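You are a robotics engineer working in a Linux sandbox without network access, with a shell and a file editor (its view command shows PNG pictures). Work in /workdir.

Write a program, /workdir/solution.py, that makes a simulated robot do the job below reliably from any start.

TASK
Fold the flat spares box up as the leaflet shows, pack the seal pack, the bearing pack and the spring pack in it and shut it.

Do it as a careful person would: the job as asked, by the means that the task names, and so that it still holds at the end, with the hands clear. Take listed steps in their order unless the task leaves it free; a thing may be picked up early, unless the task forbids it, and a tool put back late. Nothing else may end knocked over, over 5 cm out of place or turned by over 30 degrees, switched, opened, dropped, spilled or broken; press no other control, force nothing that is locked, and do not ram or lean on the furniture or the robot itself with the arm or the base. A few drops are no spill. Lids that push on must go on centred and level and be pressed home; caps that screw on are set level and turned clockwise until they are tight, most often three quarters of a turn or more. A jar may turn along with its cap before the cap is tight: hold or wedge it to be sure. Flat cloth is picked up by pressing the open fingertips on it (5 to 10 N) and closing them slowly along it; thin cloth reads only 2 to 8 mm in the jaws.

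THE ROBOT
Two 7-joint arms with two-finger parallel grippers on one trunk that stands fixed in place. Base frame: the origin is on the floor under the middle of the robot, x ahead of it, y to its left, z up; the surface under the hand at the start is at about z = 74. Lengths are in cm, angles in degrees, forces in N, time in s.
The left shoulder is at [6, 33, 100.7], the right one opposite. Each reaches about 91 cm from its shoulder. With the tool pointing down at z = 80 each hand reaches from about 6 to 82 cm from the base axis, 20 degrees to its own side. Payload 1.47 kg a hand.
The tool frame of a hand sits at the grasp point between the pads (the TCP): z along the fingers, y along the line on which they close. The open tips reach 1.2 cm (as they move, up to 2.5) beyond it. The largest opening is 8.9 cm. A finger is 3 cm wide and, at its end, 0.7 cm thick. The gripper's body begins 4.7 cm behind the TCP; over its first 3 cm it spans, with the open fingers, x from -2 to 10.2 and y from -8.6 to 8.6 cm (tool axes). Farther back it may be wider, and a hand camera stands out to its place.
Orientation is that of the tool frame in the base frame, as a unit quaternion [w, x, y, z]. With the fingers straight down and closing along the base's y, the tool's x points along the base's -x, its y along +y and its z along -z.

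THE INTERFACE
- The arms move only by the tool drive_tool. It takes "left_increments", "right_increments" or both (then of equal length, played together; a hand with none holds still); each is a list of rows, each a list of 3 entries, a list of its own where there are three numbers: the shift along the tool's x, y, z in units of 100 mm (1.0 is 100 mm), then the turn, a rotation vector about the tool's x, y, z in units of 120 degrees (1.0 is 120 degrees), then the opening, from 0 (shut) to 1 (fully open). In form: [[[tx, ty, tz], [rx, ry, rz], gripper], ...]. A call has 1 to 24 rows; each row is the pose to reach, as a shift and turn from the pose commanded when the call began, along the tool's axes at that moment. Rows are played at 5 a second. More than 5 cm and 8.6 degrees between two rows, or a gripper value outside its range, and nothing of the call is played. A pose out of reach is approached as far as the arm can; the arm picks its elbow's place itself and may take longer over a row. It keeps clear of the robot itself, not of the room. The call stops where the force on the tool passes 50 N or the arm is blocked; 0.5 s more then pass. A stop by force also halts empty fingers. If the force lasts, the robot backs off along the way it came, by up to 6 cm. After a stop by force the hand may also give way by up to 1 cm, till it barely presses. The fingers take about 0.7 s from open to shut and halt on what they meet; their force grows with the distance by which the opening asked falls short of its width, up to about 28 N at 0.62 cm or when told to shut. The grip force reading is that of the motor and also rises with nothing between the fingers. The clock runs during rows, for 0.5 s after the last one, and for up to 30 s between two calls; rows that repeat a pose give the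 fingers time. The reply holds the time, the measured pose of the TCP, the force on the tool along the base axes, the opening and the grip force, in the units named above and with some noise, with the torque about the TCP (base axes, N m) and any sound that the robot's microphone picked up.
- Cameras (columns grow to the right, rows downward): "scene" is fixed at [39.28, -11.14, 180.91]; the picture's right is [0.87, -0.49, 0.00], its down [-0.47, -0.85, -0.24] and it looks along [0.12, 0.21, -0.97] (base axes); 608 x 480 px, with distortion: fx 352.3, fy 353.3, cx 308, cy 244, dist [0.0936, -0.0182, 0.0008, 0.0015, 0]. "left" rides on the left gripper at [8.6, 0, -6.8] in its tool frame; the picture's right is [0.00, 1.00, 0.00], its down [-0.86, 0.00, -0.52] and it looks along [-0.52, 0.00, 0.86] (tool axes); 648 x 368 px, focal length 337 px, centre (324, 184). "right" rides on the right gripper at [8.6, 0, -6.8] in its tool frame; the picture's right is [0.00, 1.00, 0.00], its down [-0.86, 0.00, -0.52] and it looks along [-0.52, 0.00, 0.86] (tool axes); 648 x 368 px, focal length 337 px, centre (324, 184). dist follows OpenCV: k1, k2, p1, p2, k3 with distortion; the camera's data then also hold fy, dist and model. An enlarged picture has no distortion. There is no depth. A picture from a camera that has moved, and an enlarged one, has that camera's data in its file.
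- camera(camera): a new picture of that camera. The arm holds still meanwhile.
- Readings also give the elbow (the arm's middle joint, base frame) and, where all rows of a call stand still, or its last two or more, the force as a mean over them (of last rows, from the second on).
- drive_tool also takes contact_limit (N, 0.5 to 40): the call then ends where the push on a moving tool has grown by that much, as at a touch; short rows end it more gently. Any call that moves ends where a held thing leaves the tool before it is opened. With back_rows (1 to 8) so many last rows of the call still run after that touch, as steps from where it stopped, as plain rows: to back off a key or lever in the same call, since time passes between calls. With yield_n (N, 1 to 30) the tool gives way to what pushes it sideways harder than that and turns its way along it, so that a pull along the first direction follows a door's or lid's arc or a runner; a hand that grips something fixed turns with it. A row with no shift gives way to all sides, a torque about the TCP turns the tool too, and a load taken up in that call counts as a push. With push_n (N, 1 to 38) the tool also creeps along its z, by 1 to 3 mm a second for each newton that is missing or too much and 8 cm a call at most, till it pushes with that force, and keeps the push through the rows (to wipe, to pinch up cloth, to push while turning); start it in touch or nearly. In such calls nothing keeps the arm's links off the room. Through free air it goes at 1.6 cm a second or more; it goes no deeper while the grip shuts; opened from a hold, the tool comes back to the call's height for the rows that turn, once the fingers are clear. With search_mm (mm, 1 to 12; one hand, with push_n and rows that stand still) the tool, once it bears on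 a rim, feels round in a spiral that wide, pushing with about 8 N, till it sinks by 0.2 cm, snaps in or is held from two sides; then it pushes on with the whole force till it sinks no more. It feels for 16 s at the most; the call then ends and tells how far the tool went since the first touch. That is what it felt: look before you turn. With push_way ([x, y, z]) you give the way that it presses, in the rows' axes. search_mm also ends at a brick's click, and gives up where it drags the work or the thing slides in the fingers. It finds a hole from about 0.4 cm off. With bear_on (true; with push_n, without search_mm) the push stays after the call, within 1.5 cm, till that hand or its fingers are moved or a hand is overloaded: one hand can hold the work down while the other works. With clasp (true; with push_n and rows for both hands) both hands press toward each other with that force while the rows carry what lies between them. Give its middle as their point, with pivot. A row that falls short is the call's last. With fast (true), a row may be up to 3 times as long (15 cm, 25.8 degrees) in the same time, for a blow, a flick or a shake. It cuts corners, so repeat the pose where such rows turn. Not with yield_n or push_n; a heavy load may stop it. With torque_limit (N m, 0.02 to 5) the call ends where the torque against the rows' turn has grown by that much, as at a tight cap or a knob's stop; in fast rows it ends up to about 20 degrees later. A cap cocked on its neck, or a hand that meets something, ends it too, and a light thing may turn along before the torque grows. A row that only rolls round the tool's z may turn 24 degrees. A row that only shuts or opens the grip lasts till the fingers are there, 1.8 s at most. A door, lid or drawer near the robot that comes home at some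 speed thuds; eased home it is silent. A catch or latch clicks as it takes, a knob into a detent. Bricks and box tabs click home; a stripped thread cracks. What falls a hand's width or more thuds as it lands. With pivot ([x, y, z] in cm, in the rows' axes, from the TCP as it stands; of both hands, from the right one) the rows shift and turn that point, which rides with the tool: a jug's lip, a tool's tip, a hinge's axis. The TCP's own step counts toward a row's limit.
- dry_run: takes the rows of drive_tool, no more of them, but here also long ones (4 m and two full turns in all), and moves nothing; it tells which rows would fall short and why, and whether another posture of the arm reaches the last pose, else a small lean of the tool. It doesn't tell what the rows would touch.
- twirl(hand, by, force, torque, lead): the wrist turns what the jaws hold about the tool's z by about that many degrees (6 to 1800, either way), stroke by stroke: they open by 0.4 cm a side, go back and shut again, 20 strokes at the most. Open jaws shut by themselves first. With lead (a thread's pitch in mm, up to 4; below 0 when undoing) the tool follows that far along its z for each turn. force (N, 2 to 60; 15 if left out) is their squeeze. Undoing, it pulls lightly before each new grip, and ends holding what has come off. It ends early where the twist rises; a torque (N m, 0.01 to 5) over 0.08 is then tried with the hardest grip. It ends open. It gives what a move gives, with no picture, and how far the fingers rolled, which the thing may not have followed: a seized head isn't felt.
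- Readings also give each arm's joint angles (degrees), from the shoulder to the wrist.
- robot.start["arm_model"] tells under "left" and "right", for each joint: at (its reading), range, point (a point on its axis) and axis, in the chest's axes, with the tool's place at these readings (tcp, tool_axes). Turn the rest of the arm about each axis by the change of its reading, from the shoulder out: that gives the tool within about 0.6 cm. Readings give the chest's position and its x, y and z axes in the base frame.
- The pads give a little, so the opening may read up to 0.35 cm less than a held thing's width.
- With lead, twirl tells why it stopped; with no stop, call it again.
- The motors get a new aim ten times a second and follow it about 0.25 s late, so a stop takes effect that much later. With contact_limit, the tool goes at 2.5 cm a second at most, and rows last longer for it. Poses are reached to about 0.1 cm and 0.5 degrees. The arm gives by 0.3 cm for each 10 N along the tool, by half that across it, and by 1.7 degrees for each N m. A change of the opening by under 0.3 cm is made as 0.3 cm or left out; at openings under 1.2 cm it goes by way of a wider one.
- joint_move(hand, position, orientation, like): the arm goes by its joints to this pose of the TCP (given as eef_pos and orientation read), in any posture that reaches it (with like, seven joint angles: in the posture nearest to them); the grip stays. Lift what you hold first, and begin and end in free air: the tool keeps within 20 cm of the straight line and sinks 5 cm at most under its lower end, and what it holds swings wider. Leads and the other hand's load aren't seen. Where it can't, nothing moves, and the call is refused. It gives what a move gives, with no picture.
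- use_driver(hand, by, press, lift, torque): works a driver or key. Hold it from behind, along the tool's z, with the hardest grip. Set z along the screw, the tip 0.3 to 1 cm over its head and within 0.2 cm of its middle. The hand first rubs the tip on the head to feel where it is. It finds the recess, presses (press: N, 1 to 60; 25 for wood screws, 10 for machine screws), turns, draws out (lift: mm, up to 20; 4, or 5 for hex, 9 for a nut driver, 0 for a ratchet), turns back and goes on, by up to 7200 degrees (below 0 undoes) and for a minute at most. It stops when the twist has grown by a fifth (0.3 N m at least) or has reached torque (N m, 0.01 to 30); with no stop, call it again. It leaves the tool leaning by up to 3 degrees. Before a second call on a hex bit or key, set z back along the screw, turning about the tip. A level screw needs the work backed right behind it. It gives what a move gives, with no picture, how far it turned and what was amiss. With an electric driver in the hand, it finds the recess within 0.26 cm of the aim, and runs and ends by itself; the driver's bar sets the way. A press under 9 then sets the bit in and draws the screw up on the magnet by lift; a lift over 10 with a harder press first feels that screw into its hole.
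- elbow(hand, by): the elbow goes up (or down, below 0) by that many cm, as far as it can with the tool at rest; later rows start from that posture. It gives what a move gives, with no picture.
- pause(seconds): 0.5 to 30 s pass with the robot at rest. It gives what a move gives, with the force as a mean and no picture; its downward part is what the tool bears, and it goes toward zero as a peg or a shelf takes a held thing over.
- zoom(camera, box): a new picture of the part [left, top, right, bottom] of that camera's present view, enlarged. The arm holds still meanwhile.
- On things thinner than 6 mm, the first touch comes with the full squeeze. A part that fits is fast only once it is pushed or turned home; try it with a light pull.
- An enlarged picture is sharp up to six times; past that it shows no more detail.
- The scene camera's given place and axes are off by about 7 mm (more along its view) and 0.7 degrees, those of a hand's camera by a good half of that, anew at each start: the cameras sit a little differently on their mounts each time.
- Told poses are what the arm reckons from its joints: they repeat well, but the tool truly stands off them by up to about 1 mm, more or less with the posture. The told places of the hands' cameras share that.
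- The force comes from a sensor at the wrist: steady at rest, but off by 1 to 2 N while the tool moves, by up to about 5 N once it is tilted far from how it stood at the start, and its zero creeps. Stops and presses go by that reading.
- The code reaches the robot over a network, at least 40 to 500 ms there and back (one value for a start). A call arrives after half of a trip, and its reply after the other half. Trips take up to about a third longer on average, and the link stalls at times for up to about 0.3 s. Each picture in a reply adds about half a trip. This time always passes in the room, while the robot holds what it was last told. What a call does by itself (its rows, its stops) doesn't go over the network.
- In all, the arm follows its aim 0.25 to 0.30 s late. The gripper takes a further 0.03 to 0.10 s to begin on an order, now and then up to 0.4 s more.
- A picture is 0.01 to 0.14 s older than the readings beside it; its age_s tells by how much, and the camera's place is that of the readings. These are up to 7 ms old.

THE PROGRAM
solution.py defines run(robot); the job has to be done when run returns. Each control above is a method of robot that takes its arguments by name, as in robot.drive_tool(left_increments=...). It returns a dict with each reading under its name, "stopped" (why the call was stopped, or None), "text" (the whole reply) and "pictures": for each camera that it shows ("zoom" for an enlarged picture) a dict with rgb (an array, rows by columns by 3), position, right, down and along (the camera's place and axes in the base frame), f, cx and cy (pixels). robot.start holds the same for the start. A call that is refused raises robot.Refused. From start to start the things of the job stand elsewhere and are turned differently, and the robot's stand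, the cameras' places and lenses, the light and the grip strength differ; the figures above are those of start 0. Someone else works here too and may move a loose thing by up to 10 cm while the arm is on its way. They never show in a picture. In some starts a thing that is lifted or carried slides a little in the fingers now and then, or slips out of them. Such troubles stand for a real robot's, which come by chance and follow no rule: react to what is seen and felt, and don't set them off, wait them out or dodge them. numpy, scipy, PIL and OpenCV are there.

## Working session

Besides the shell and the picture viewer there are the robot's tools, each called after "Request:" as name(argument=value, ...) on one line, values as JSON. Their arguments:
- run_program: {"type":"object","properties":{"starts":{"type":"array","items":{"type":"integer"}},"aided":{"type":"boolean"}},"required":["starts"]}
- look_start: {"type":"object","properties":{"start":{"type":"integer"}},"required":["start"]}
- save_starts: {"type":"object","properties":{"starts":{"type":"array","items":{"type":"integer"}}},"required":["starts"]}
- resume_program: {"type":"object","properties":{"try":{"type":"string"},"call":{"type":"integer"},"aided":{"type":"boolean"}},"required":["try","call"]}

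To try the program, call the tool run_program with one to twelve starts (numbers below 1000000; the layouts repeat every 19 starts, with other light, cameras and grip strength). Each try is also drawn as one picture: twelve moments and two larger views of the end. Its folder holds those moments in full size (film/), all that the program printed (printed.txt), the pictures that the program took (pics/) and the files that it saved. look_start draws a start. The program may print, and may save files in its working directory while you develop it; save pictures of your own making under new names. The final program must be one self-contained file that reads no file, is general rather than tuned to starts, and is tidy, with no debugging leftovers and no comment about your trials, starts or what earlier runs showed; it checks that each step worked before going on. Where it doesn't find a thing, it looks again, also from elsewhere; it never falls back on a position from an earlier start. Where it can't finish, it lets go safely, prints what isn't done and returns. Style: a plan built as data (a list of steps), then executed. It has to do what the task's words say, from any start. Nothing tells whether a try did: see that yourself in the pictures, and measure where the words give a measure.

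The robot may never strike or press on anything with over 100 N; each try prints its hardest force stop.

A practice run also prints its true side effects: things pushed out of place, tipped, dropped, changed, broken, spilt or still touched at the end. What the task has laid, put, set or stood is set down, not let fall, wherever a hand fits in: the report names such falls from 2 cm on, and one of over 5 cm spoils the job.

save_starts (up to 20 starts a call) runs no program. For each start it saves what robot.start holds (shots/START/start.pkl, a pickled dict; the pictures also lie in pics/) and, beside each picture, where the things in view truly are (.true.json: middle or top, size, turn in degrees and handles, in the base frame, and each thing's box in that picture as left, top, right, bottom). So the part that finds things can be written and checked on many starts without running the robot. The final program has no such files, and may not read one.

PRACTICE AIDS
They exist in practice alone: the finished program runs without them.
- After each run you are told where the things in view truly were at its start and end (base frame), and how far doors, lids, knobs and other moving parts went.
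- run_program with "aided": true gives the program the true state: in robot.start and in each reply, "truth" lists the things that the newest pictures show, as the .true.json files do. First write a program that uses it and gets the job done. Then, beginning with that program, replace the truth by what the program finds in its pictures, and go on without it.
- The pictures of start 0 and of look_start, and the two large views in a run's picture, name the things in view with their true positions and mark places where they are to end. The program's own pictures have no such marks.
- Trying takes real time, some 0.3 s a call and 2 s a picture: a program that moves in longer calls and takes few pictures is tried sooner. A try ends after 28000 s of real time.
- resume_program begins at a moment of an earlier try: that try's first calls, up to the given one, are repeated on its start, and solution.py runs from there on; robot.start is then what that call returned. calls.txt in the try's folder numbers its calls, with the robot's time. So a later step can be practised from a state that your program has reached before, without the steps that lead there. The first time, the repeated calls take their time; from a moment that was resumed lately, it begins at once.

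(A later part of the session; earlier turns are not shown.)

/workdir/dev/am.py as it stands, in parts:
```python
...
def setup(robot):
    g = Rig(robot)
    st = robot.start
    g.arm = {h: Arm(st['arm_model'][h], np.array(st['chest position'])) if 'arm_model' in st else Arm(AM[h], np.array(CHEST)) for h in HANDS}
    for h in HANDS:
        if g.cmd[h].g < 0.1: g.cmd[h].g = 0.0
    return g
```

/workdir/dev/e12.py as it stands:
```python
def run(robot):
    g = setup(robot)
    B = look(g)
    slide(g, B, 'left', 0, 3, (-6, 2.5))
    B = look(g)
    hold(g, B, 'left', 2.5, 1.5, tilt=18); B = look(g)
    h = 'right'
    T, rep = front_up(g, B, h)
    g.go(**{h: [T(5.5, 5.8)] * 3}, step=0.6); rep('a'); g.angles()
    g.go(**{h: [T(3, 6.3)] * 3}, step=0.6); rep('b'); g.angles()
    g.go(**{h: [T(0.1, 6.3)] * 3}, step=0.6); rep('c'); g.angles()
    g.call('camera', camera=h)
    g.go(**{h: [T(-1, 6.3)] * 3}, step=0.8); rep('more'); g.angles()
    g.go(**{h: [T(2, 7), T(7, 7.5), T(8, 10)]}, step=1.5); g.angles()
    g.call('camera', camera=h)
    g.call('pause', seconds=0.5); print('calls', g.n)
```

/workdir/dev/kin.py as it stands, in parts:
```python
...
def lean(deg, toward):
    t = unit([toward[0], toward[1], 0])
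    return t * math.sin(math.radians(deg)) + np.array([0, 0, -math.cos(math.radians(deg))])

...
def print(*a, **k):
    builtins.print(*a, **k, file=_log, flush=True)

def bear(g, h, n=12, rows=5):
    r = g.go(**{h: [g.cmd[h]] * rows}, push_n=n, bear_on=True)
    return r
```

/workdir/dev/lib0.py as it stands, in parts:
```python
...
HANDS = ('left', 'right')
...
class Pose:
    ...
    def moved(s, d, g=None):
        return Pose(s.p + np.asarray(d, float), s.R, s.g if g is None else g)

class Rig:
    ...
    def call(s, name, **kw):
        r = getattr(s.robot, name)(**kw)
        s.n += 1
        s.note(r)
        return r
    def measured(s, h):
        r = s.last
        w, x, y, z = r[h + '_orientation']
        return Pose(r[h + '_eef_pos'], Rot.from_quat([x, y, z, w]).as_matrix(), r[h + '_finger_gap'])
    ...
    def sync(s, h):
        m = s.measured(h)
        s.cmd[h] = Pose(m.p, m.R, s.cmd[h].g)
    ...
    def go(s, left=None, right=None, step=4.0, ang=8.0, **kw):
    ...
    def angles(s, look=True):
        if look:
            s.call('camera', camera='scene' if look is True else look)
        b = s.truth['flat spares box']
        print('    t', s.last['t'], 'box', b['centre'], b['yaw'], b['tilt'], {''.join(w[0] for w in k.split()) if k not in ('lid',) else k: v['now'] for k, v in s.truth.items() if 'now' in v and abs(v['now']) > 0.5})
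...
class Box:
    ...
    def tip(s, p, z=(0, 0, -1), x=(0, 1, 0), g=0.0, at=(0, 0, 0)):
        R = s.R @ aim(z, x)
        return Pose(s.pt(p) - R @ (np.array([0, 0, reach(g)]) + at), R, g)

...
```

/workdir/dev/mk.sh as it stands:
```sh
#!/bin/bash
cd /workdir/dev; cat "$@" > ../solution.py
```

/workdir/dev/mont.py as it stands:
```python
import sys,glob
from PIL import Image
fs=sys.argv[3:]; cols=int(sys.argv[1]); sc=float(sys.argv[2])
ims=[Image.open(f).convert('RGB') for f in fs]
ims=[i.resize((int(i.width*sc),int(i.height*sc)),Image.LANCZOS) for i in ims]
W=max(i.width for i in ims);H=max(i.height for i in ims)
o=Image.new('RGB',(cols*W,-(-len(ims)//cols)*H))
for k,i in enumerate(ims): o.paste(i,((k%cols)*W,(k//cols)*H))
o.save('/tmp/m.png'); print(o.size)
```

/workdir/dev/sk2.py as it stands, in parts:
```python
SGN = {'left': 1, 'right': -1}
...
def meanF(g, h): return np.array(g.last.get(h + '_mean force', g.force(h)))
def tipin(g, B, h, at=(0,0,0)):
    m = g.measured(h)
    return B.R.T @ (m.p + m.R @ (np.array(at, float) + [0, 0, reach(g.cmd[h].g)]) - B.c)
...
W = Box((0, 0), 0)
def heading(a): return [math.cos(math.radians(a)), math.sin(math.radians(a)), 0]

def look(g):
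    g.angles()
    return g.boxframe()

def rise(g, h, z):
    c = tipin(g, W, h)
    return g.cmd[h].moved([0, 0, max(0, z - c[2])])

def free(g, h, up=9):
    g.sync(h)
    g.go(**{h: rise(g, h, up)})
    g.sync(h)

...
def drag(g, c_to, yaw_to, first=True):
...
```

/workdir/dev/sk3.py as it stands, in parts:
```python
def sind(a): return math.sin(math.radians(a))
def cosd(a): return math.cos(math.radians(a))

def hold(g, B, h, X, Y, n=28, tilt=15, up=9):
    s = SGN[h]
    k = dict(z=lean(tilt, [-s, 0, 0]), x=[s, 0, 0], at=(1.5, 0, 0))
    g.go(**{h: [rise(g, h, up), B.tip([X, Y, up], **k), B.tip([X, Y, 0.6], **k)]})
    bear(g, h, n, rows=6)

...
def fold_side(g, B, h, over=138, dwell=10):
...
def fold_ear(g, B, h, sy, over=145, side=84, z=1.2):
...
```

```bash
cd /workdir/dev; cat >> sk3.py <<'E'

def land(g, h, pose):
    for k in range(6):
        g.go(**{h: [pose.moved([0, 0, -0.15 * k])] * 3})
        fz = meanF(g, h)[2]
        if fz > 1.5:
            print('  landed', k, fz, g.measured(h).p[2] - pose.p[2])
            return g.cmd[h].p[2] + fz / 30 - pose.p[2]

def front_up(g, B, h, gap=4, n=7, X=-2):
    s = SGN[h]; L = 10.2
    def T(d, z, gap=gap, tilt=5):
        return B.tip([X, -6.43 - d, z], z=lean(tilt, [0, 1, 0]), x=[s, 0, 0], g=gap, at=(0, s * gap / 2, 0))
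    def rep(tag):
        p = tipin(g, B, h, (0, s * g.cmd[h].g / 2, 0)); F = B.R.T @ meanF(g, h)
        print(f'  {tag}: d {-6.43-p[1]:.2f} z {p[2]:.2f} Fout {-F[1]:.1f} Fz {F[2]:.1f}')
        return -6.43 - p[1], p[2]
    g.go(**{h: [rise(g, h, 9), T(L + 1.2, 9), T(L + 1.2, 0.6)]})
    z0 = land(g, h, T(L + 1.0, 0)); rep('table')
    g.go(**{h: [T(L + 0.6, z0 + 0.03), T(L - 0.2, z0 + 0.03)]}, step=0.5)
    way = (g.cmd[h].R.T @ B.R[:, 1]).tolist()
    g.go(**{h: [g.cmd[h]] * 8}, push_n=n, push_way=way); d0, z = rep('pre'); print(g.last['text'][:600])
    def up(hs):
        g.sync(h)
        c = g.cmd[h]; d, z = rep('from')
        ins = lambda q: (q * q) / (2 * 7.5)
        g.go(**{h: [c.moved(B.R @ [0, ins(q) - ins(z - z0), q - (z - z0)]) for q in hs] + [c.moved(B.R @ [0, ins(hs[-1]) - ins(z - z0), hs[-1] - (z - z0)])] * 2}, push_n=n, push_way=way)
        rep('to'); g.angles()
    up([0.2, 0.4, 0.6, 0.9, 1.2, 1.6, 2.0])
    up([2.4, 2.8, 3.2, 3.6, 4.0])
    up([4.3, 4.6, 4.9, 5.2])
    g.sync(h)
    return T, rep
E
sed -i "s/T(-1, 6.3)/T(-0.5, 6.3)/" e12.py
./mk.sh lib0.py kin.py am.py sk2.py sk3.py e12.py
```

```text
(no output)
```

Request:
resume_program(try="016_start16", call=94, aided=true)

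```text
start 16: the program ran to its end; ended at 211 s after 34 calls; force stops 0; side effects: sb box is still touched; picture: runs/019_start16/film.png
truly, at the start (base frame, cm): flat spares box middle [51.6, 16.2, 74.1], turned 82.0 degrees; seal pack middle [42.5, 41.0, 74.9], turned -66.0 degrees; flat spares box inside top [51.5, 16.2, 74.3], turned 82.0 degrees; bearing pack middle [46.4, -3.4, 74.9], turned 140.0 degrees; spring pack middle [44.4, -21.2, 74.9], turned -146.0 degrees; flat spares box left side middle [50.0, 3.7, 74.1], turned to 0.0 degrees (shut 90.0, open 0.0); flat spares box left back ear middle [41.3, 4.9, 74.1], turned to 0.0 degrees (shut 90.0, open 0.0); flat spares box left front ear middle [58.9, 2.6, 74.1], turned to -0.0 degrees (shut 90.0, open 0.0); flat spares box left lid wing middle [32.9, 7.1, 74.1], turned to 0.0 degrees (shut 90.0, open 0.0); flat spares box right lid wing middle [35.9, 29.9, 74.1], turned to 0.0 degrees (shut 90.0, open 0.0); flat spares box right back ear middle [44.6, 29.8, 74.1], turned to 0.0 degrees (shut 90.0, open 0.0); flat spares box lid middle [34.7, 18.5, 74.1], turned to -0.0 degrees (shut 90.0, open 0.0); flat spares box back wall middle [42.9, 17.4, 74.1], turned to -0.0 degrees (shut 90.0, open 0.0); flat spares box lid flap middle [26.9, 19.5, 74.1], turned to -0.0 degrees (shut 90.0, open 0.0); flat spares box front wall middle [60.4, 15.0, 74.1], turned to -0.0 degrees (shut 90.0, open 0.0); flat spares box right side middle [53.3, 28.6, 74.1], turned to 0.0 degrees (shut 90.0, open 0.0)
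truly, at the end (base frame, cm): flat spares box middle [55.0, -3.8, 74.1], turned 89.0 degrees; seal pack middle [42.5, 41.0, 74.9], turned -66.0 degrees; flat spares box inside top [54.8, -3.8, 74.3], turned 89.0 degrees; bearing pack middle [55.2, -32.1, 74.9], turned 90.0 degrees; spring pack middle [45.0, -34.0, 74.9], turned -90.0 degrees; flat spares box back wall middle [46.1, -3.7, 74.2], turned to 0.0 degrees (shut 90.0, open 0.0); flat spares box right side middle [55.1, 7.0, 76.5], turned to 74.5 degrees (shut 90.0, open 0.0); flat spares box right front ear middle [61.9, 4.2, 77.2], turned to 74.4 degrees (shut 90.0, open 0.0); flat spares box front wall middle [63.8, -3.9, 74.2], turned to 1.1 degrees (shut 90.0, open 0.0); flat spares box left back ear middle [48.1, -12.0, 77.1], turned to 74.1 degrees (shut 90.0, open 0.0); flat spares box left side middle [54.8, -14.6, 76.5], turned to 75.4 degrees (shut 90.0, open 0.0); flat spares box wall top middle [66.5, -3.9, 74.2], turned to -0.6 degrees (shut 90.0, open 0.0); flat spares box left front ear middle [61.8, -11.9, 77.2], turned to 72.8 degrees (shut 90.0, open 0.0); flat spares box inner wall middle [69.2, -4.0, 74.3], turned to -0.3 degrees (shut 90.0, open 0.0); flat spares box lid middle [37.8, -3.6, 74.2], turned to -0.0 degrees (shut 90.0, open 0.0); flat spares box right lid wing middle [37.7, 7.9, 74.2], turned to 0.0 degrees (shut 90.0, open 0.0)
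truly, parts that move: flat spares box left side turns from 90 (shut) to 0 (open) degrees: 0 at the start, 0 to 75.4 on the way, 75.4 at the end; flat spares box left back ear turns from 90 (shut) to 0 (open) degrees: 0 at the start, 0 to 74.2 on the way, 74.1 at the end; flat spares box left front ear turns from 90 (shut) to 0 (open) degrees: -0 at the start, -0 to 72.9 on the way, 72.8 at the end; flat spares box left lid wing turns from 90 (shut) to 0 (open) degrees: 0 at the start, 0 to 0 on the way, 0 at the end; flat spares box right lid wing turns from 90 (shut) to 0 (open) degrees: 0 at the start, 0 to 0 on the way, 0 at the end; flat spares box right back ear turns from 90 (shut) to 0 (open) degrees: 0 at the start, 0 to 73.4 on the way, 73.3 at the end; flat spares box lid turns from 90 (shut) to 0 (open) degrees: -0 at the start, -0 to -0 on the way, -0 at the end; flat spares box back wall turns from 90 (shut) to 0 (open) degrees: -0 at the start, -0 to -0 on the way, 0 at the end
```

```bash
cd /workdir; dev/lg; tail -2 $(ls -d runs/* | tail -1)/calls.txt
```

```text
runs/019_start16
    t 171.3 box [55.7, 0.5, 74.2] 89.0 0 {'rs': 74.5, 'rbe': 73.4, 'ls': 75.4, 'lbe': 74.2, 'rfe': 74.7, 'lfe': 72.9}
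    t 178.9 box [54.4, -3.2, 74.2] 89.0 0 {'rs': 74.5, 'rbe': 73.3, 'ls': 75.4, 'lbe': 74.1, 'rfe': 74.4, 'lfe': 72.8}
    t 182.9 box [54.8, -3.6, 74.1] 89.0 0 {'rs': 74.5, 'rbe': 73.3, 'ls': 75.4, 'lbe': 74.1, 'rfe': 74.4, 'lfe': 72.8}
   stopped:  ['right hand out of reach, approached as far as the arm can: row 8 (row 8: the arm is stretched; short by 0.6 cm and 0.0 degrees)']
  landed 2 2.24 -0.12495044280100842
  table: d 11.24 z -0.12 Fout -0.6 Fz 2.2
  pre: d 10.04 z -0.01 Fout 6.6 Fz -0.0
t: 193.2
left_eef_pos: [53.39, -1.93, 77.08]
left_orientation: [0.115, 0.701, 0.696, -0.109]
left_ft_force: [-5.6, 6.6, 26.8]
left_mean force: [-5.57, 6.54, 26.78]
left_still pressing with: 28
left_torque: [0.4, 0.18, 0.03]
left_finger_gap: 0.0
left_grasp_force: 13.9
left_joint angles: [30.9, 33.2, 2.7, 109.1, 27.6, 30.3, 99.5]
left_elbow: [23.4, 22.29, 122.39]
right_eef_pos: [69.43, -5.78, 76.59]
right_orientation: [-0.026, -0.703, 0.71, 0.026]
right_ft_force: [6.5, -0.2, 0.2]
right_mean force: [6.65, 0.72, -0.04]
right_torque: [0.08, -0.15, -0.03]
right_finger_gap: 4.11
right_grasp_force: 3.
  from: d 10.04 z -0.01 Fout 6.6 Fz -0.0
  to: d 9.82 z 1.72 Fout 5.8 Fz 0.1
    t 195.6 box [54.9, -3.7, 74.1] 89.0 0 {'rs': 74.5, 'rbe': 73.3, 'ls': 75.4, 'lbe': 74.1, 'rfe': 74.4, 'lfe': 72.8, 'fw': 6.2, 'wt': 4.8, 'iw': 4.2}
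  from: d 9.82 z 1.72 Fout 5.8 Fz 0.1
  to: d 9.12 z 3.76 Fout 4.9 Fz 0.0
    t 197.8 box [54.9, -3.7, 74.1] 89.0 0 {'rs': 74.5, 'rbe': 73.3, 'ls': 75.4, 'lbe': 74.1, 'rfe': 74.4, 'lfe': 72.8, 'fw': 13.9, 'wt': 9.8, 'iw': 8.7}
  from: d 9.12 z 3.76 Fout 4.9 Fz 0.0
  to: d 7.81 z 4.91 Fout -0.0 Fz -0.1
    t 199.7 box [54.9, -3.7, 74.1] 89.0 0 {'rs': 74.5, 'rbe': 73.3, 'ls': 75.4, 'lbe': 74.1, 'rfe': 74.4, 'lfe': 72.8, 'fw': 1.1, 'wt': -0.6}
  a: d 5.50 z 5.81 Fout -0.2 Fz -0.1
    t 201.8 box [54.9, -3.8, 74.1] 89.0 0 {'rs': 74.5, 'rbe': 73.3, 'ls': 75.4, 'lbe': 74.1, 'rfe': 74.4, 'lfe': 72.8, 'fw': 1.1, 'wt': -0.6}
  b: d 3.04 z 6.37 Fout -0.1 Fz -0.1
    t 204.0 box [54.9, -3.8, 74.1] 89.0 0 {'rs': 74.5, 'rbe': 73.3, 'ls': 75.4, 'lbe': 74.1, 'rfe': 74.4, 'lfe': 72.8, 'fw': 1.1, 'wt': -0.6}
  c: d 0.09 z 6.35 Fout -0.1 Fz -0.0
    t 206.1 box [54.9, -3.8, 74.1] 89.0 0 {'rs': 74.5, 'rbe': 73.3, 'ls': 75.4, 'lbe': 74.1, 'rfe': 74.4, 'lfe': 72.8, 'fw': 1.1, 'wt': -0.6}
  more: d -0.42 z 6.39 Fout -0.0 Fz -0.2
    t 207.5 box [55.0, -3.8, 74.1] 89.0 0 {'rs': 74.5, 'rbe': 73.3, 'ls': 75.4, 'lbe': 74.1, 'rfe': 74.4, 'lfe': 72.8, 'fw': 1.1, 'wt': -0.6}
    t 209.9 box [55.0, -3.8, 74.1] 89.0 0 {'rs': 74.5, 'rbe': 73.3, 'ls': 75.4, 'lbe': 74.1, 'rfe': 74.4, 'lfe': 72.8, 'fw': 1.1, 'wt': -0.6}
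calls 34
127 210.1 s camera
128 211.3 s pause
```

```bash
cd /workdir/dev; cat >> sk3.py <<'E'

def front_up(g, B, h, gap=4, n=7, X=-2):
    s = SGN[h]; L = 10.2
    def T(d, z, gap=gap, tilt=2.5):
        return B.tip([X, -6.43 - d, z], z=lean(tilt, [0, 1, 0]), x=[s, 0, 0], g=gap, at=(0, s * gap / 2, 0))
    def rep(tag):
        p = tipin(g, B, h, (0, s * g.cmd[h].g / 2, 0)); F = B.R.T @ meanF(g, h)
        print(f'  {tag}: d {-6.43-p[1]:.2f} z {p[2]:.2f} Fout {-F[1]:.1f} Fz {F[2]:.1f}')
        return -6.43 - p[1], p[2]
    g.go(**{h: [rise(g, h, 9), T(L + 0.7, 9), T(L + 0.7, 0.6)]})
    z0 = land(g, h, T(L + 0.6, 0)); rep('table')
    way = (g.cmd[h].R.T @ B.R[:, 1]).tolist()
    def catch():
        g.go(**{h: [T(L + 0.5, z0), T(L - 0.3, z0)]}, step=0.5)
        g.go(**{h: [g.cmd[h]] * 6}, push_n=n, push_way=way); rep('pre')
    def up(hs, n=n):
        g.sync(h)
        c = g.cmd[h]; d, z = rep('from')
        ins = lambda q: (q * q) / (2 * 7.5)
        g.go(**{h: [c.moved(B.R @ [0, ins(q) - ins(z - z0), q - (z - z0)]) for q in hs] + [c.moved(B.R @ [0, ins(hs[-1]) - ins(z - z0), hs[-1] - (z - z0)])] * 2}, push_n=n, push_way=way)
        rep('to'); g.angles()
    catch()
    up([0.2, 0.4, 0.6, 0.9, 1.2, 1.6, 2.0])
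    up([2.4, 2.8, 3.2, 3.6, 4.0])
    g.call('pause', seconds=15); rep('dwelt'); g.angles()
    g.sync(h)
    g.go(**{h: [T(L - 0.2, 1.5), T(L + 0.5, 0.6)]}, step=1); g.angles()
    catch()
    up([0.2, 0.4, 0.6, 0.9, 1.2, 1.6, 2.0])
    up([2.4, 2.8, 3.2, 3.6, 4.0])
    up([4.3, 4.6, 4.9, 5.2])
    up([5.4, 5.6, 5.8, 6.0])
    g.sync(h)
    return T, rep
E
sed -i "s/(-6, 2.5)/(-9, 3.5)/" e12.py
./mk.sh lib0.py kin.py am.py sk2.py sk3.py e12.py
```

```text
(no output)
```

Request:
resume_program(try="016_start16", call=94, aided=true)

```text
start 16: the program ran to its end; ended at 241 s after 46 calls; force stops 0; side effects: sb box is still touched; picture: runs/020_start16/film.png
truly, at the start (base frame, cm): flat spares box middle [51.6, 16.2, 74.1], turned 82.0 degrees; seal pack middle [42.5, 41.0, 74.9], turned -66.0 degrees; flat spares box inside top [51.5, 16.2, 74.3], turned 82.0 degrees; bearing pack middle [46.4, -3.4, 74.9], turned 140.0 degrees; spring pack middle [44.4, -21.2, 74.9], turned -146.0 degrees; flat spares box left side middle [50.0, 3.7, 74.1], turned to 0.0 degrees (shut 90.0, open 0.0); flat spares box left back ear middle [41.3, 4.9, 74.1], turned to 0.0 degrees (shut 90.0, open 0.0); flat spares box left front ear middle [58.9, 2.6, 74.1], turned to -0.0 degrees (shut 90.0, open 0.0); flat spares box left lid wing middle [32.9, 7.1, 74.1], turned to 0.0 degrees (shut 90.0, open 0.0); flat spares box right lid wing middle [35.9, 29.9, 74.1], turned to 0.0 degrees (shut 90.0, open 0.0); flat spares box right back ear middle [44.6, 29.8, 74.1], turned to 0.0 degrees (shut 90.0, open 0.0); flat spares box lid middle [34.7, 18.5, 74.1], turned to -0.0 degrees (shut 90.0, open 0.0); flat spares box back wall middle [42.9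, 17.4, 74.1], turned to -0.0 degrees (shut 90.0, open 0.0); flat spares box lid flap middle [26.9, 19.5, 74.1], turned to -0.0 degrees (shut 90.0, open 0.0); flat spares box front wall middle [60.4, 15.0, 74.1], turned to -0.0 degrees (shut 90.0, open 0.0); flat spares box right side middle [53.3, 28.6, 74.1], turned to 0.0 degrees (shut 90.0, open 0.0)
truly, at the end (base frame, cm): flat spares box middle [55.3, -3.5, 74.1], turned 90.0 degrees; seal pack middle [42.5, 41.0, 74.9], turned -66.0 degrees; flat spares box inside top [55.1, -3.5, 74.3], turned 90.0 degrees; spring pack middle [45.0, -34.0, 74.9], turned -90.0 degrees; flat spares box back wall middle [46.5, -3.5, 74.2], turned to 0.0 degrees (shut 90.0, open 0.0); flat spares box right side middle [55.3, 7.3, 76.5], turned to 74.5 degrees (shut 90.0, open 0.0); flat spares box right front ear middle [62.2, 4.5, 77.2], turned to 74.4 degrees (shut 90.0, open 0.0); flat spares box front wall middle [64.1, -3.5, 74.2], turned to 0.0 degrees (shut 90.0, open 0.0); flat spares box left back ear middle [48.3, -11.8, 77.1], turned to 69.2 degrees (shut 90.0, open 0.0); flat spares box left front ear middle [62.2, -11.6, 77.2], turned to 72.8 degrees (shut 90.0, open 0.0); flat spares box wall top middle [66.9, -3.5, 74.2], turned to -0.0 degrees (shut 90.0, open 0.0); flat spares box left side middle [55.3, -14.3, 76.5], turned to 75.4 degrees (shut 90.0, open 0.0); flat spares box inner wall middle [69.5, -3.5, 74.2], turned to 0.0 degrees (shut 90.0, open 0.0); flat spares box lid middle [38.2, -3.5, 74.2], turned to -0.0 degrees (shut 90.0, open 0.0); flat spares box right lid wing middle [37.9, 8.0, 74.2], turned to 0.0 degrees (shut 90.0, open 0.0); flat spares box left lid wing middle [37.9, -14.9, 74.2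], turned to 0.0 degrees (shut 90.0, open 0.0)
truly, parts that move: flat spares box left side turns from 90 (shut) to 0 (open) degrees: 0 at the start, 0 to 75.4 on the way, 75.4 at the end; flat spares box left back ear turns from 90 (shut) to 0 (open) degrees: 0 at the start, 0 to 74.2 on the way, 69.2 at the end; flat spares box left front ear turns from 90 (shut) to 0 (open) degrees: -0 at the start, -0 to 72.9 on the way, 72.8 at the end; flat spares box left lid wing turns from 90 (shut) to 0 (open) degrees: 0 at the start, 0 to 0 on the way, 0 at the end; flat spares box right lid wing turns from 90 (shut) to 0 (open) degrees: 0 at the start, 0 to 0 on the way, 0 at the end; flat spares box right back ear turns from 90 (shut) to 0 (open) degrees: 0 at the start, 0 to 73.4 on the way, 73.3 at the end; flat spares box lid turns from 90 (shut) to 0 (open) degrees: -0 at the start, -0 to -0 on the way, -0 at the end; flat spares box back wall turns from 90 (shut) to 0 (open) degrees: -0 at the start, -0 to -0 on the way, 0 at the end
```

```bash
cd /workdir; dev/lg | sed "s/'rs.*'lfe': [0-9.]*//"; tail -2 $(ls -d runs/* | tail -1)/calls.txt
```

```text
runs/020_start16
    t 171.3 box [55.7, 0.5, 74.2] 89.0 0 {}
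    t 178.9 box [54.7, -2.7, 74.2] 89.0 0 {}
    t 183.2 box [55.1, -3.2, 74.1] 89.0 0 {}
  landed 2 2.81 -0.0448973998220481
  table: d 10.79 z -0.04 Fout 0.2 Fz 2.8
  pre: d 9.28 z 0.12 Fout 2.3 Fz 3.4
  from: d 9.28 z 0.12 Fout 2.3 Fz 3.4
  to: d 7.06 z 1.57 Fout -0.1 Fz -0.2
    t 195.4 box [55.1, -3.3, 74.1] 89.0 0 {}
  from: d 7.06 z 1.57 Fout -0.1 Fz -0.2
  to: d 4.18 z 3.78 Fout -0.0 Fz -0.0
    t 197.5 box [55.2, -3.3, 74.1] 89.0 0 {}
  dwelt: d 4.19 z 3.75 Fout 0.0 Fz -0.1
    t 213.3 box [55.2, -3.4, 74.1] 90.0 0 {}
    t 215.9 box [55.2, -3.4, 74.1] 90.0 0 {}
  pre: d 9.45 z 0.15 Fout 2.6 Fz 4.0
  from: d 9.45 z 0.15 Fout 2.6 Fz 4.0
  to: d 7.29 z 1.44 Fout -0.1 Fz -0.0
    t 221.8 box [55.2, -3.5, 74.1] 90.0 0 {}
  from: d 7.29 z 1.44 Fout -0.1 Fz -0.0
  to: d 4.38 z 3.76 Fout -0.2 Fz -0.1
    t 223.9 box [55.3, -3.5, 74.1] 90.0 0 {}
  from: d 4.38 z 3.76 Fout -0.2 Fz -0.1
  to: d 1.87 z 5.05 Fout -0.1 Fz -0.2
    t 225.9 box [55.3, -3.5, 74.1] 90.0 0 {}
  from: d 1.87 z 5.05 Fout -0.1 Fz -0.2
  to: d -0.17 z 5.80 Fout 2.3 Fz -0.7
    t 227.8 box [55.3, -3.5, 74.1] 90.0 0 {}
  a: d 5.31 z 5.81 Fout -0.0 Fz 0.1
    t 231.0 box [55.3, -3.5, 74.1] 90.0 0 {}
  b: d 2.82 z 6.30 Fout -0.1 Fz -0.0
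    t 233.1 box [55.3, -3.5, 74.1] 90.0 0 {}
  c: d 0.14 z 6.34 Fout 4.9 Fz -1.2
    t 235.3 box [55.3, -3.5, 74.1] 90.0 0 {}
  more: d -0.39 z 6.44 Fout 5.8 Fz 0.1
    t 236.8 box [55.3, -3.5, 74.1] 90.0 0 {}
    t 239.1 box [55.3, -3.5, 74.1] 90.0 0 {}
calls 46
139 239.4 s camera
140 240.5 s pause
```

```bash
cd /workdir/dev; cat >> sk3.py <<'E'

def hold_back(g, B, h, X, Y, n=28, tilt=15, up=9):
    s = SGN[h]
    u = np.array([s * sind(15), cosd(15), 0])
    k = dict(z=lean(tilt, -u), x=u, at=(1.5, 0, 0))
    g.go(**{h: [rise(g, h, up), B.tip([X, Y, up], **k), B.tip([X, Y, 0.6], **k)]})
    bear(g, h, n, rows=6)
E
sed -i "s/def T(d, z, gap=gap, tilt=2.5)/def T(d, z, gap=gap, tilt=6)/" sk3.py
cat > e11.py <<'E'
def run(robot):
    g = setup(robot)
    drag(g, (51.5, -6), 90)
    B = look(g)
    hold(g, B, 'right', -3, 0); B = look(g)
    fold_side(g, B, 'left', over=143, dwell=15)
    free(g, 'right')
    B = look(g)
    hold(g, B, 'left', 3, 0); B = look(g)
    fold_side(g, B, 'right', over=143, dwell=15)
    print('calls', g.n)
    B = look(g)
    fold_ear(g, B, 'right', -1, over=153)
    fold_ear(g, B, 'right', 1, over=153)
    free(g, 'left')
    B = look(g)
    hold(g, B, 'right', -2.5, 0, n=15); B = look(g)
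    fold_ear(g, B, 'left', -1, over=153)
    fold_ear(g, B, 'left', 1, over=153)
    free(g, 'right')
    g.go(**{h: W.tip([52, -6 + 18 * SGN[h], 12], x=heading(90 * SGN[h])) for h in HANDS})
    g.call('pause', seconds=0.5); print('calls', g.n)
    B = look(g)
    hold_back(g, B, 'left', 0, 4.5); B = look(g)
    h = 'right'
    T, rep = front_up(g, B, h, X=0)
    g.go(**{h: [T(5.0, 5.8)] * 3}, step=0.6); rep('a'); g.angles()
    g.go(**{h: [T(3, 6.3)] * 3}, step=0.6); rep('b'); g.angles()
    g.go(**{h: [T(0.1, 6.3)] * 3}, step=0.6); rep('c'); g.angles()
    g.call('camera', camera=h)
    g.go(**{h: [T(-0.5, 6.3)] * 3}, step=0.8); rep('more'); g.angles()
    g.go(**{h: [T(2, 7), T(7, 7.5), T(8, 10)]}, step=1.5); g.angles()
    g.call('camera', camera=h)
    g.call('pause', seconds=0.5); print('calls', g.n)
E
./mk.sh lib0.py kin.py am.py sk2.py sk3.py e11.py
```

```text
(no output)
```

Request:
resume_program(try="015_start16", call=35, aided=true)

```text
start 16: the program ran to its end; ended at 254 s after 107 calls; force stops 0; side effects: sb box is still touched; picture: runs/021_start16/film.png
truly, at the start (base frame, cm): flat spares box middle [51.6, 16.2, 74.1], turned 82.0 degrees; seal pack middle [42.5, 41.0, 74.9], turned -66.0 degrees; flat spares box inside top [51.5, 16.2, 74.3], turned 82.0 degrees; bearing pack middle [46.4, -3.4, 74.9], turned 140.0 degrees; spring pack middle [44.4, -21.2, 74.9], turned -146.0 degrees; flat spares box left side middle [50.0, 3.7, 74.1], turned to 0.0 degrees (shut 90.0, open 0.0); flat spares box left back ear middle [41.3, 4.9, 74.1], turned to 0.0 degrees (shut 90.0, open 0.0); flat spares box left front ear middle [58.9, 2.6, 74.1], turned to -0.0 degrees (shut 90.0, open 0.0); flat spares box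 left lid wing middle [32.9, 7.1, 74.1], turned to 0.0 degrees (shut 90.0, open 0.0); flat spares box right lid wing middle [35.9, 29.9, 74.1], turned to 0.0 degrees (shut 90.0, open 0.0); flat spares box right back ear middle [44.6, 29.8, 74.1], turned to 0.0 degrees (shut 90.0, open 0.0); flat spares box lid middle [34.7, 18.5, 74.1], turned to -0.0 degrees (shut 90.0, open 0.0); flat spares box back wall middle [42.9, 17.4, 74.1], turned to -0.0 degrees (shut 90.0, open 0.0); flat spares box lid flap middle [26.9, 19.5, 74.1], turned to -0.0 degrees (shut 90.0, open 0.0); flat spares box front wall middle [60.4, 15.0, 74.1], turned to -0.0 degrees (shut 90.0, open 0.0); flat spares box right side middle [53.3, 28.6, 74.1], turned to 0.0 degrees (shut 90.0, open 0.0)
truly, at the end (base frame, cm): flat spares box middle [53.8, -5.8, 74.1], turned 90.0 degrees; seal pack middle [42.5, 41.0, 74.9], turned -66.0 degrees; flat spares box inside top [53.6, -5.8, 74.3], turned 90.0 degrees; spring pack middle [45.0, -34.0, 74.9], turned -90.0 degrees; flat spares box back wall middle [44.9, -5.8, 74.2], turned to 0.1 degrees (shut 90.0, open 0.0); flat spares box inner wall middle [65.4, -5.8, 80.0], turned to 1.4 degrees (shut 90.0, open 0.0); flat spares box left back ear middle [47.2, -13.9, 77.1], turned to 79.2 degrees (shut 90.0, open 0.0); flat spares box right back ear middle [47.1, 2.3, 77.1], turned to 77.6 degrees (shut 90.0, open 0.0); flat spares box wall top middle [63.7, -5.8, 77.9], turned to 1.4 degrees (shut 90.0, open 0.0); flat spares box left side middle [53.8, -16.5, 76.5], turned to 76.9 degrees (shut 90.0, open 0.0); flat spares box front wall middle [61.8, -5.8, 75.9], turned to 46.9 degrees (shut 90.0, open 0.0); flat spares box right side middle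 [53.8, 4.9, 76.5], turned to 77.4 degrees (shut 90.0, open 0.0); flat spares box left front ear middle [60.4, -13.7, 77.1], turned to 78.1 degrees (shut 90.0, open 0.0); flat spares box right front ear middle [60.4, 2.1, 77.1], turned to 78.2 degrees (shut 90.0, open 0.0); flat spares box lid middle [36.6, -5.8, 74.2], turned to -0.1 degrees (shut 90.0, open 0.0); flat spares box left lid wing middle [36.4, -17.3, 74.2], turned to 0.0 degrees (shut 90.0, open 0.0)
truly, parts that move: flat spares box left side turns from 90 (shut) to 0 (open) degrees: 0 at the start, 0 to 138.3 on the way, 76.9 at the end; flat spares box left back ear turns from 90 (shut) to 0 (open) degrees: 0 at the start, -7.8 to 150.6 on the way, 79.2 at the end; flat spares box left front ear turns from 90 (shut) to 0 (open) degrees: -0 at the start, -7.9 to 149.2 on the way, 78.1 at the end; flat spares box left lid wing turns from 90 (shut) to 0 (open) degrees: 0 at the start, 0 to 0 on the way, 0 at the end; flat spares box right lid wing turns from 90 (shut) to 0 (open) degrees: 0 at the start, 0 to 0 on the way, 0 at the end; flat spares box right back ear turns from 90 (shut) to 0 (open) degrees: 0 at the start, -9.7 to 147.9 on the way, 77.6 at the end; flat spares box lid turns from 90 (shut) to 0 (open) degrees: -0 at the start, -0.1 to -0 on the way, -0.1 at the end; flat spares box back wall turns from 90 (shut) to 0 (open) degrees: -0 at the start, -0 to 0.1 on the way, 0.1 at the end
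```

```bash
cd /workdir; dev/lg | tr -d "'" | awk '/calls/{c++} c>=1{print}'; tail -2 $(ls -d runs/* | tail -1)/calls.txt
```

```text
calls 37
    t 148.3 box [53.1, -5.6, 74.1] 90.0 0 {rbe: -0.6, rs: 82.8, lbe: -0.7, ls: 82.3, rfe: -0.6, lfe: -0.7}
  ear -1 -1 [ 0.38 -0.37  0.19]
    t 154.2 box [53.1, -5.6, 74.1] 90.0 0 {rbe: -0.6, rs: 82.8, lbe: -0.7, ls: 80.0, rfe: -0.6, lfe: 149.2}
    t 156.6 box [53.1, -5.7, 74.1] 90.0 0 {rbe: -0.6, rs: 82.8, lbe: -0.7, ls: 79.3, rfe: -0.6, lfe: 78.1}
  ear -1 1 [-0.11  1.08  0.17]
    t 162.7 box [53.2, -5.7, 74.1] 90.0 0 {rbe: -0.6, rs: 82.8, lbe: 150.6, ls: 80.8, rfe: -0.6, lfe: 78.1}
    t 165.2 box [53.2, -5.7, 74.1] 90.0 0 {rbe: -0.6, rs: 82.8, lbe: 79.3, ls: 79.5, rfe: -0.6, lfe: 78.1}
    t 167.3 box [52.9, -5.6, 74.2] 90.0 0 {rbe: -0.6, rs: 82.8, lbe: 79.3, ls: 79.5, rfe: -0.6, lfe: 78.1}
    t 171.4 box [53.1, -5.6, 74.1] 90.0 0 {rbe: -0.6, rs: 82.8, lbe: 79.3, ls: 79.5, rfe: -0.6, lfe: 78.1}
  ear 1 -1 [-1.42 -3.44  0.03]
    t 177.5 box [53.1, -5.4, 74.1] 90.0 0 {rbe: -0.6, rs: 80.5, lbe: 79.3, ls: 79.5, rfe: 149.0, lfe: 78.1}
    t 179.8 box [53.1, -5.4, 74.1] 90.0 0 {rbe: -0.6, rs: 79.7, lbe: 79.3, ls: 79.5, rfe: 78.2, lfe: 78.1}
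  ear 1 1 [-0.4   0.3   0.27]
    t 186.0 box [53.1, -5.4, 74.1] 90.0 0 {rbe: 147.8, rs: 81.8, lbe: 79.3, ls: 79.5, rfe: 78.2, lfe: 78.1}
    t 188.5 box [53.1, -5.4, 74.1] 90.0 0 {rbe: 77.7, rs: 80.2, lbe: 79.3, ls: 79.5, rfe: 78.2, lfe: 78.1}
calls 66
    t 193.3 box [53.0, -5.4, 74.2] 90.0 0 {rbe: 77.7, rs: 80.2, lbe: 79.3, ls: 79.5, rfe: 78.2, lfe: 78.1}
    t 198.6 box [53.6, -5.6, 74.1] 90.0 0 {rbe: 77.7, rs: 80.2, lbe: 79.2, ls: 79.5, rfe: 78.1, lfe: 78.0}
  landed 2 2.55 -0.10558078914125701
  table: d 10.86 z -0.10 Fout -0.7 Fz 2.5
  pre: d 9.99 z -0.03 Fout 6.3 Fz -0.1
  from: d 9.99 z -0.03 Fout 6.3 Fz -0.1
  to: d 9.77 z 1.76 Fout 6.0 Fz 0.2
    t 211.5 box [53.7, -5.7, 74.1] 90.0 0 {rbe: 77.7, rs: 80.2, lbe: 79.2, ls: 79.5, rfe: 78.1, lfe: 78.0, fw: 6.3, wt: 4.7, iw: 4.2}
  from: d 9.77 z 1.76 Fout 6.0 Fz 0.2
  to: d 9.05 z 3.82 Fout 5.0 Fz 0.2
    t 213.7 box [53.7, -5.7, 74.1] 90.0 0 {rbe: 77.7, rs: 80.2, lbe: 79.2, ls: 79.5, rfe: 78.1, lfe: 78.0, fw: 13.7, wt: 10.2, iw: 9.1}
  dwelt: d 9.07 z 3.82 Fout 5.8 Fz 0.4
    t 229.4 box [53.7, -5.7, 74.1] 90.0 0 {rbe: 77.7, rs: 80.2, lbe: 79.2, ls: 79.5, rfe: 78.1, lfe: 78.0, fw: 13.7, wt: 10.2, iw: 9.1}
    t 231.2 box [53.7, -5.7, 74.1] 90.0 0 {rbe: 77.7, rs: 80.2, lbe: 79.2, ls: 79.5, rfe: 78.1, lfe: 78.0, fw: 0.9, wt: 1.3, iw: 1.3}
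  pre: d 10.02 z -0.10 Fout 7.1 Fz 0.7
  from: d 10.02 z -0.10 Fout 7.1 Fz 0.7
  to: d 9.77 z 1.66 Fout 6.3 Fz 0.1
    t 236.9 box [53.7, -5.8, 74.1] 90.0 0 {rbe: 77.6, rs: 80.2, lbe: 79.2, ls: 79.5, rfe: 78.1, lfe: 78.0, fw: 7.6, wt: 5.2, iw: 4.5}
  from: d 9.77 z 1.66 Fout 6.3 Fz 0.1
  to: d 9.06 z 3.73 Fout 4.8 Fz 0.1
    t 239.1 box [53.7, -5.8, 74.1] 90.0 0 {rbe: 77.6, rs: 80.2, lbe: 79.2, ls: 79.5, rfe: 78.1, lfe: 78.0, fw: 15.4, wt: 10.4, iw: 9.2}
  from: d 9.06 z 3.73 Fout 4.8 Fz 0.1
  to: d 8.39 z 4.97 Fout 4.2 Fz 0.2
    t 241.0 box [53.7, -5.8, 74.1] 90.0 0 {rbe: 77.6, rs: 80.2, lbe: 79.2, ls: 79.5, rfe: 78.1, lfe: 78.0, fw: 22.7, wt: 11.3, iw: 10.1}
  from: d 8.39 z 4.97 Fout 4.2 Fz 0.2
  to: d 7.72 z 5.88 Fout 4.3 Fz 1.1
    t 243.0 box [53.7, -5.8, 74.1] 90.0 0 {rbe: 77.6, rs: 80.2, lbe: 79.2, ls: 79.5, rfe: 78.1, lfe: 78.0, fw: 29.2, wt: 11.2, iw: 10.1}
  a: d 4.93 z 5.83 Fout 3.2 Fz 1.7
    t 245.1 box [53.7, -5.8, 74.1] 90.0 0 {rbe: 77.6, rs: 80.0, lbe: 79.2, ls: 79.5, rfe: 78.4, lfe: 78.0, fw: 48.4, wt: 11.7, iw: 10.6}
  b: d 2.76 z 6.17 Fout 1.9 Fz 0.9
    t 247.0 box [53.8, -5.8, 74.1] 90.0 0 {rbe: 77.6, rs: 77.9, lbe: 79.2, ls: 77.4, rfe: 82.3, lfe: 82.0, fw: 63.8, wt: 9.7, iw: 8.7}
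  c: d 0.21 z 6.40 Fout 10.3 Fz 0.7
    t 249.2 box [53.8, -5.8, 74.1] 90.0 0 {rbe: 77.6, rs: 77.6, lbe: 79.2, ls: 77.0, rfe: 89.3, lfe: 89.3, fw: 88.9, wt: 4.5, iw: 3.3}
  more: d -0.15 z 6.43 Fout 16.0 Fz -0.6
    t 250.6 box [53.8, -5.8, 74.1] 90.0 0 {rbe: 77.6, rs: 77.4, lbe: 79.2, ls: 76.9, rfe: 99.7, lfe: 99.3, fw: 92.3, wt: 4.5, iw: 3.3}
    t 253.0 box [53.8, -5.8, 74.1] 90.0 0 {rbe: 77.6, rs: 77.4, lbe: 79.2, ls: 76.9, rfe: 78.2, lfe: 78.1, fw: 46.9, wt: 1.4, iw: 1.4}
calls 107
141 253.2 s camera
142 254.3 s pause
```

```bash
cd /workdir/dev; cat >> sk3.py <<'E'

def roller(g, B, h, X=0):
    s = SGN[h]
    def T(Y, z, gap):
        return B.tip([X, Y, z], x=[s, 0, 0], g=gap, at=(0, -s * (gap / 2 + 0.28), 0))
    def P(psi, r=3.7):
        Y = -6.43 + 0.64 * sind(psi / 2) + r * sind(psi) - 0.44 * cosd(psi)
        z = 4.93 + 0.64 * cosd(psi / 2) + r * cosd(psi) + 0.14 * sind(psi)
        back = np.interp(psi, [110, 130], [-8.0, -6.65])
        return T(Y, z, max(Y - 0.28 - back, 4 if psi < 90 else 0))
    def rep(tag):
        p = tipin(g, B, h, (0, -s * (g.cmd[h].g / 2 + 0.28), 0)); F = B.R.T @ meanF(g, h)
        print(f'  {tag}: Y {p[1]:.2f} z {p[2]:.2f} FY {F[1]:.1f} Fz {F[2]:.1f} gap', g.last[h + '_finger_gap'], g.last[h + '_grasp_force'], [l for l in g.last['text'].splitlines() if 'sound' in l or 'click' in l])
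    return T, P, rep
E
cat > e13.py <<'E'
def run(robot):
    g = setup(robot)
    B = look(g); h = 'right'
    T, P, rep = roller(g, B, h)
    g.go(**{h: [T(-15, 10, 4), T(-15, 5.8, 4)]})
    g.go(**{h: [T(-6.43 - 8.6 * cosd(t) - 0.5, 8.6 * sind(t), 4) for t in (48, 56, 64, 72, 80, 88)] + [P(0), P(15)] + [P(30)] * 3}, step=1); rep(30); g.angles()
    for a in (60, 90, 110, 130, 150, 165, 175):
        g.go(**{h: [P(a - 10), P(a - 5)] + [P(a)] * 3}, step=1); rep(a); g.angles()
        if a in (60, 130): g.call('camera', camera=h)
    q = B.tip([0, -6.1, 1.4], x=[-1, 0, 0], g=0.9)
    g.go(**{h: [q] * 4}); rep('pinch'); g.angles()
    g.go(**{h: [q.moved([0, 0, 0], g=3)] * 3 + [q.moved([0, 0, 9], g=3)]}); rep('free'); g.angles()
    g.call('camera', camera=h)
    g.call('pause', seconds=0.5); print('calls', g.n)
E
./mk.sh lib0.py kin.py am.py sk2.py sk3.py e13.py
```

```text
(no output)
```

Request:
resume_program(try="021_start16", call=142, aided=true)

```text
start 16: the program ran to its end; ended at 280 s after 26 calls; force stops 0; side effects: sb box is still touched; sb box inner is still touched; picture: runs/022_start16/film.png
truly, at the start (base frame, cm): flat spares box middle [51.6, 16.2, 74.1], turned 82.0 degrees; seal pack middle [42.5, 41.0, 74.9], turned -66.0 degrees; flat spares box inside top [51.5, 16.2, 74.3], turned 82.0 degrees; bearing pack middle [46.4, -3.4, 74.9], turned 140.0 degrees; spring pack middle [44.4, -21.2, 74.9], turned -146.0 degrees; flat spares box left side middle [50.0, 3.7, 74.1], turned to 0.0 degrees (shut 90.0, open 0.0); flat spares box left back ear middle [41.3, 4.9, 74.1], turned to 0.0 degrees (shut 90.0, open 0.0); flat spares box left front ear middle [58.9, 2.6, 74.1], turned to -0.0 degrees (shut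 90.0, open 0.0); flat spares box left lid wing middle [32.9, 7.1, 74.1], turned to 0.0 degrees (shut 90.0, open 0.0); flat spares box right lid wing middle [35.9, 29.9, 74.1], turned to 0.0 degrees (shut 90.0, open 0.0); flat spares box right back ear middle [44.6, 29.8, 74.1], turned to 0.0 degrees (shut 90.0, open 0.0); flat spares box lid middle [34.7, 18.5, 74.1], turned to -0.0 degrees (shut 90.0, open 0.0); flat spares box back wall middle [42.9, 17.4, 74.1], turned to -0.0 degrees (shut 90.0, open 0.0); flat spares box lid flap middle [26.9, 19.5, 74.1], turned to -0.0 degrees (shut 90.0, open 0.0); flat spares box front wall middle [60.4, 15.0, 74.1], turned to -0.0 degrees (shut 90.0, open 0.0); flat spares box right side middle [53.3, 28.6, 74.1], turned to 0.0 degrees (shut 90.0, open 0.0)
truly, at the end (base frame, cm): flat spares box middle [53.8, -5.8, 74.1], turned 90.0 degrees; seal pack middle [42.5, 41.0, 74.9], turned -66.0 degrees; flat spares box inside top [53.7, -5.8, 74.3], turned 90.0 degrees; bearing pack middle [55.2, -32.1, 74.9], turned 90.0 degrees; flat spares box wall top middle [60.5, -5.8, 79.1], turned to 73.0 degrees (shut 90.0, open 0.0); flat spares box inner wall middle [58.0, -5.8, 80.0], turned to 4.7 degrees (shut 90.0, open 0.0); flat spares box front wall middle [60.6, -5.8, 76.5], turned to 82.6 degrees (shut 90.0, open 0.0); flat spares box back wall middle [45.0, -5.8, 74.2], turned to 0.1 degrees (shut 90.0, open 0.0); flat spares box right front ear middle [60.0, 1.6, 76.8], turned to 88.5 degrees (shut 90.0, open 0.0); flat spares box right back ear middle [47.2, 1.9, 76.8], turned to 77.6 degrees (shut 90.0, open 0.0); flat spares box left side middle [53.8, -16.2, 76.6], turned to 84.6 degrees (shut 90.0, open 0.0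); flat spares box right side middle [53.8, 4.5, 76.6], turned to 84.9 degrees (shut 90.0, open 0.0); flat spares box lid middle [36.7, -5.8, 74.2], turned to -0.1 degrees (shut 90.0, open 0.0); flat spares box left lid wing middle [36.4, -17.3, 74.2], turned to 0.0 degrees (shut 90.0, open 0.0); flat spares box right lid wing middle [36.4, 5.7, 74.2], turned to 0.0 degrees (shut 90.0, open 0.0); flat spares box lid flap middle [28.9, -5.8, 74.1], turned to -0.0 degrees (shut 90.0, open 0.0)
truly, parts that move: flat spares box left side turns from 90 (shut) to 0 (open) degrees: 0 at the start, 0 to 138.3 on the way, 84.6 at the end; flat spares box left back ear turns from 90 (shut) to 0 (open) degrees: 0 at the start, -7.8 to 150.6 on the way, 79.2 at the end; flat spares box left front ear turns from 90 (shut) to 0 (open) degrees: -0 at the start, -7.9 to 149.2 on the way, 92.6 at the end; flat spares box left lid wing turns from 90 (shut) to 0 (open) degrees: 0 at the start, 0 to 0 on the way, 0 at the end; flat spares box right lid wing turns from 90 (shut) to 0 (open) degrees: 0 at the start, 0 to 0 on the way, 0 at the end; flat spares box right back ear turns from 90 (shut) to 0 (open) degrees: 0 at the start, -9.7 to 147.9 on the way, 77.6 at the end; flat spares box lid turns from 90 (shut) to 0 (open) degrees: -0 at the start, -0.1 to -0 on the way, -0.1 at the end; flat spares box back wall turns from 90 (shut) to 0 (open) degrees: -0 at the start, -0 to 0.1 on the way, 0.1 at the end
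```

```bash
cd /workdir; dev/lg | tr -d "'" ; tail -2 $(ls -d runs/* | tail -1)/calls.txt; ls $(ls -d runs/* | tail -1)/pics | grep right.png
```

```text
runs/022_start16
    t 254.3 box [53.8, -5.8, 74.1] 90.0 0 {iw: 1.4, lbe: 79.2, rbe: 77.6, wt: 1.4, ls: 76.9, fw: 46.9, rs: 77.4, lfe: 78.1, rfe: 78.2}
  30: Y -4.86 z 8.98 FY -1.2 Fz 3.5 gap 4.0 0.1 []
    t 260.6 box [53.8, -5.8, 74.1] 90.0 0 {iw: 8.4, lbe: 79.2, rbe: 77.6, wt: 9.6, ls: 76.0, fw: 91.6, rs: 76.4, lfe: 95.1, rfe: 95.3}
  60: Y -3.38 z 8.01 FY -0.8 Fz 8.4 gap 4.88 1.4 []
    t 262.6 box [53.8, -5.8, 74.1] 90.0 0 {iw: 11.2, lbe: 79.2, rbe: 77.6, wt: 11.8, ls: 76.0, fw: 90.9, rs: 76.4, lfe: 92.6, rfe: 92.5}
  90: Y -2.78 z 6.84 FY -7.5 Fz 16.1 gap 5.64 2.1 []
    t 265.1 box [53.8, -5.8, 74.1] 90.0 0 {iw: 14.7, lbe: 79.2, rbe: 77.6, wt: 49.3, ls: 77.5, fw: 84.1, rs: 78.0, lfe: 92.6, rfe: 92.2}
  110: Y -3.00 z 5.69 FY -10.1 Fz 17.7 gap 5.64 1.5 []
    t 266.9 box [53.8, -5.8, 74.1] 90.0 0 {iw: 10.7, lbe: 79.2, rbe: 77.6, wt: 52.8, ls: 80.2, fw: 91.1, rs: 80.5, lfe: 92.6, rfe: 100.9}
  130: Y -3.02 z 3.43 FY -2.5 Fz 8.0 gap 3.96 3.2 []
    t 268.7 box [53.8, -5.8, 74.1] 90.0 0 {iw: 11.2, lbe: 79.2, rbe: 77.6, wt: 78.6, ls: 86.8, fw: 88.1, rs: 86.8, lfe: 92.6, rfe: 96.2}
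  150: Y -3.85 z 2.44 FY -1.9 Fz 6.9 gap 3.37 5.7 []
    t 271.1 box [53.8, -5.8, 74.1] 90.0 0 {iw: 5.3, lbe: 79.2, rbe: 77.6, wt: 71.2, ls: 87.2, fw: 89.9, rs: 87.4, lfe: 92.6, rfe: 92.7}
  165: Y -4.69 z 2.20 FY 0.2 Fz 11.3 gap 3.37 8.5 []
    t 272.8 box [53.8, -5.8, 74.1] 90.0 0 {iw: 5.8, lbe: 79.2, rbe: 77.6, wt: 78.8, ls: 87.3, fw: 85.2, rs: 87.3, lfe: 92.6, rfe: 89.1}
  175: Y -5.26 z 2.11 FY 1.8 Fz 12.2 gap 3.37 8.8 []
    t 274.6 box [53.8, -5.8, 74.1] 90.0 0 {iw: 6.6, lbe: 79.2, rbe: 77.6, wt: 82.0, ls: 86.7, fw: 81.9, rs: 86.7, lfe: 92.6, rfe: 88.7}
  pinch: Y -5.64 z 2.08 FY 0.9 Fz 10.8 gap 3.37 8.9 []
    t 276.1 box [53.8, -5.8, 74.1] 90.0 0 {iw: 6.9, lbe: 79.2, rbe: 77.6, wt: 83.8, ls: 86.9, fw: 80.1, rs: 86.9, lfe: 92.6, rfe: 88.5}
   stopped: stopped in row 1 (right hand): the held thing left the tool; the comma []
  free: Y -4.74 z 2.84 FY -0.7 Fz 4.8 gap 3.37 0.1 []
    t 278.3 box [53.8, -5.8, 74.1] 90.0 0 {iw: 4.7, lbe: 79.2, rbe: 77.6, wt: 73.3, ls: 84.7, fw: 82.6, rs: 85.0, lfe: 92.6, rfe: 88.5}
calls 26
167 278.6 s camera
168 279.7 s pause
178_right.png
185_right.png
196_right.png
```

```bash
cd /workdir; d=runs/022_start16; python3 dev/mont.py 2 1 $d/pics/178_right.png $d/pics/185_right.png $d/pics/196_right.png $(ls runs/021_start16/pics/*right.png | tail -2| head -1)
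```

```text
(1296, 736)
```

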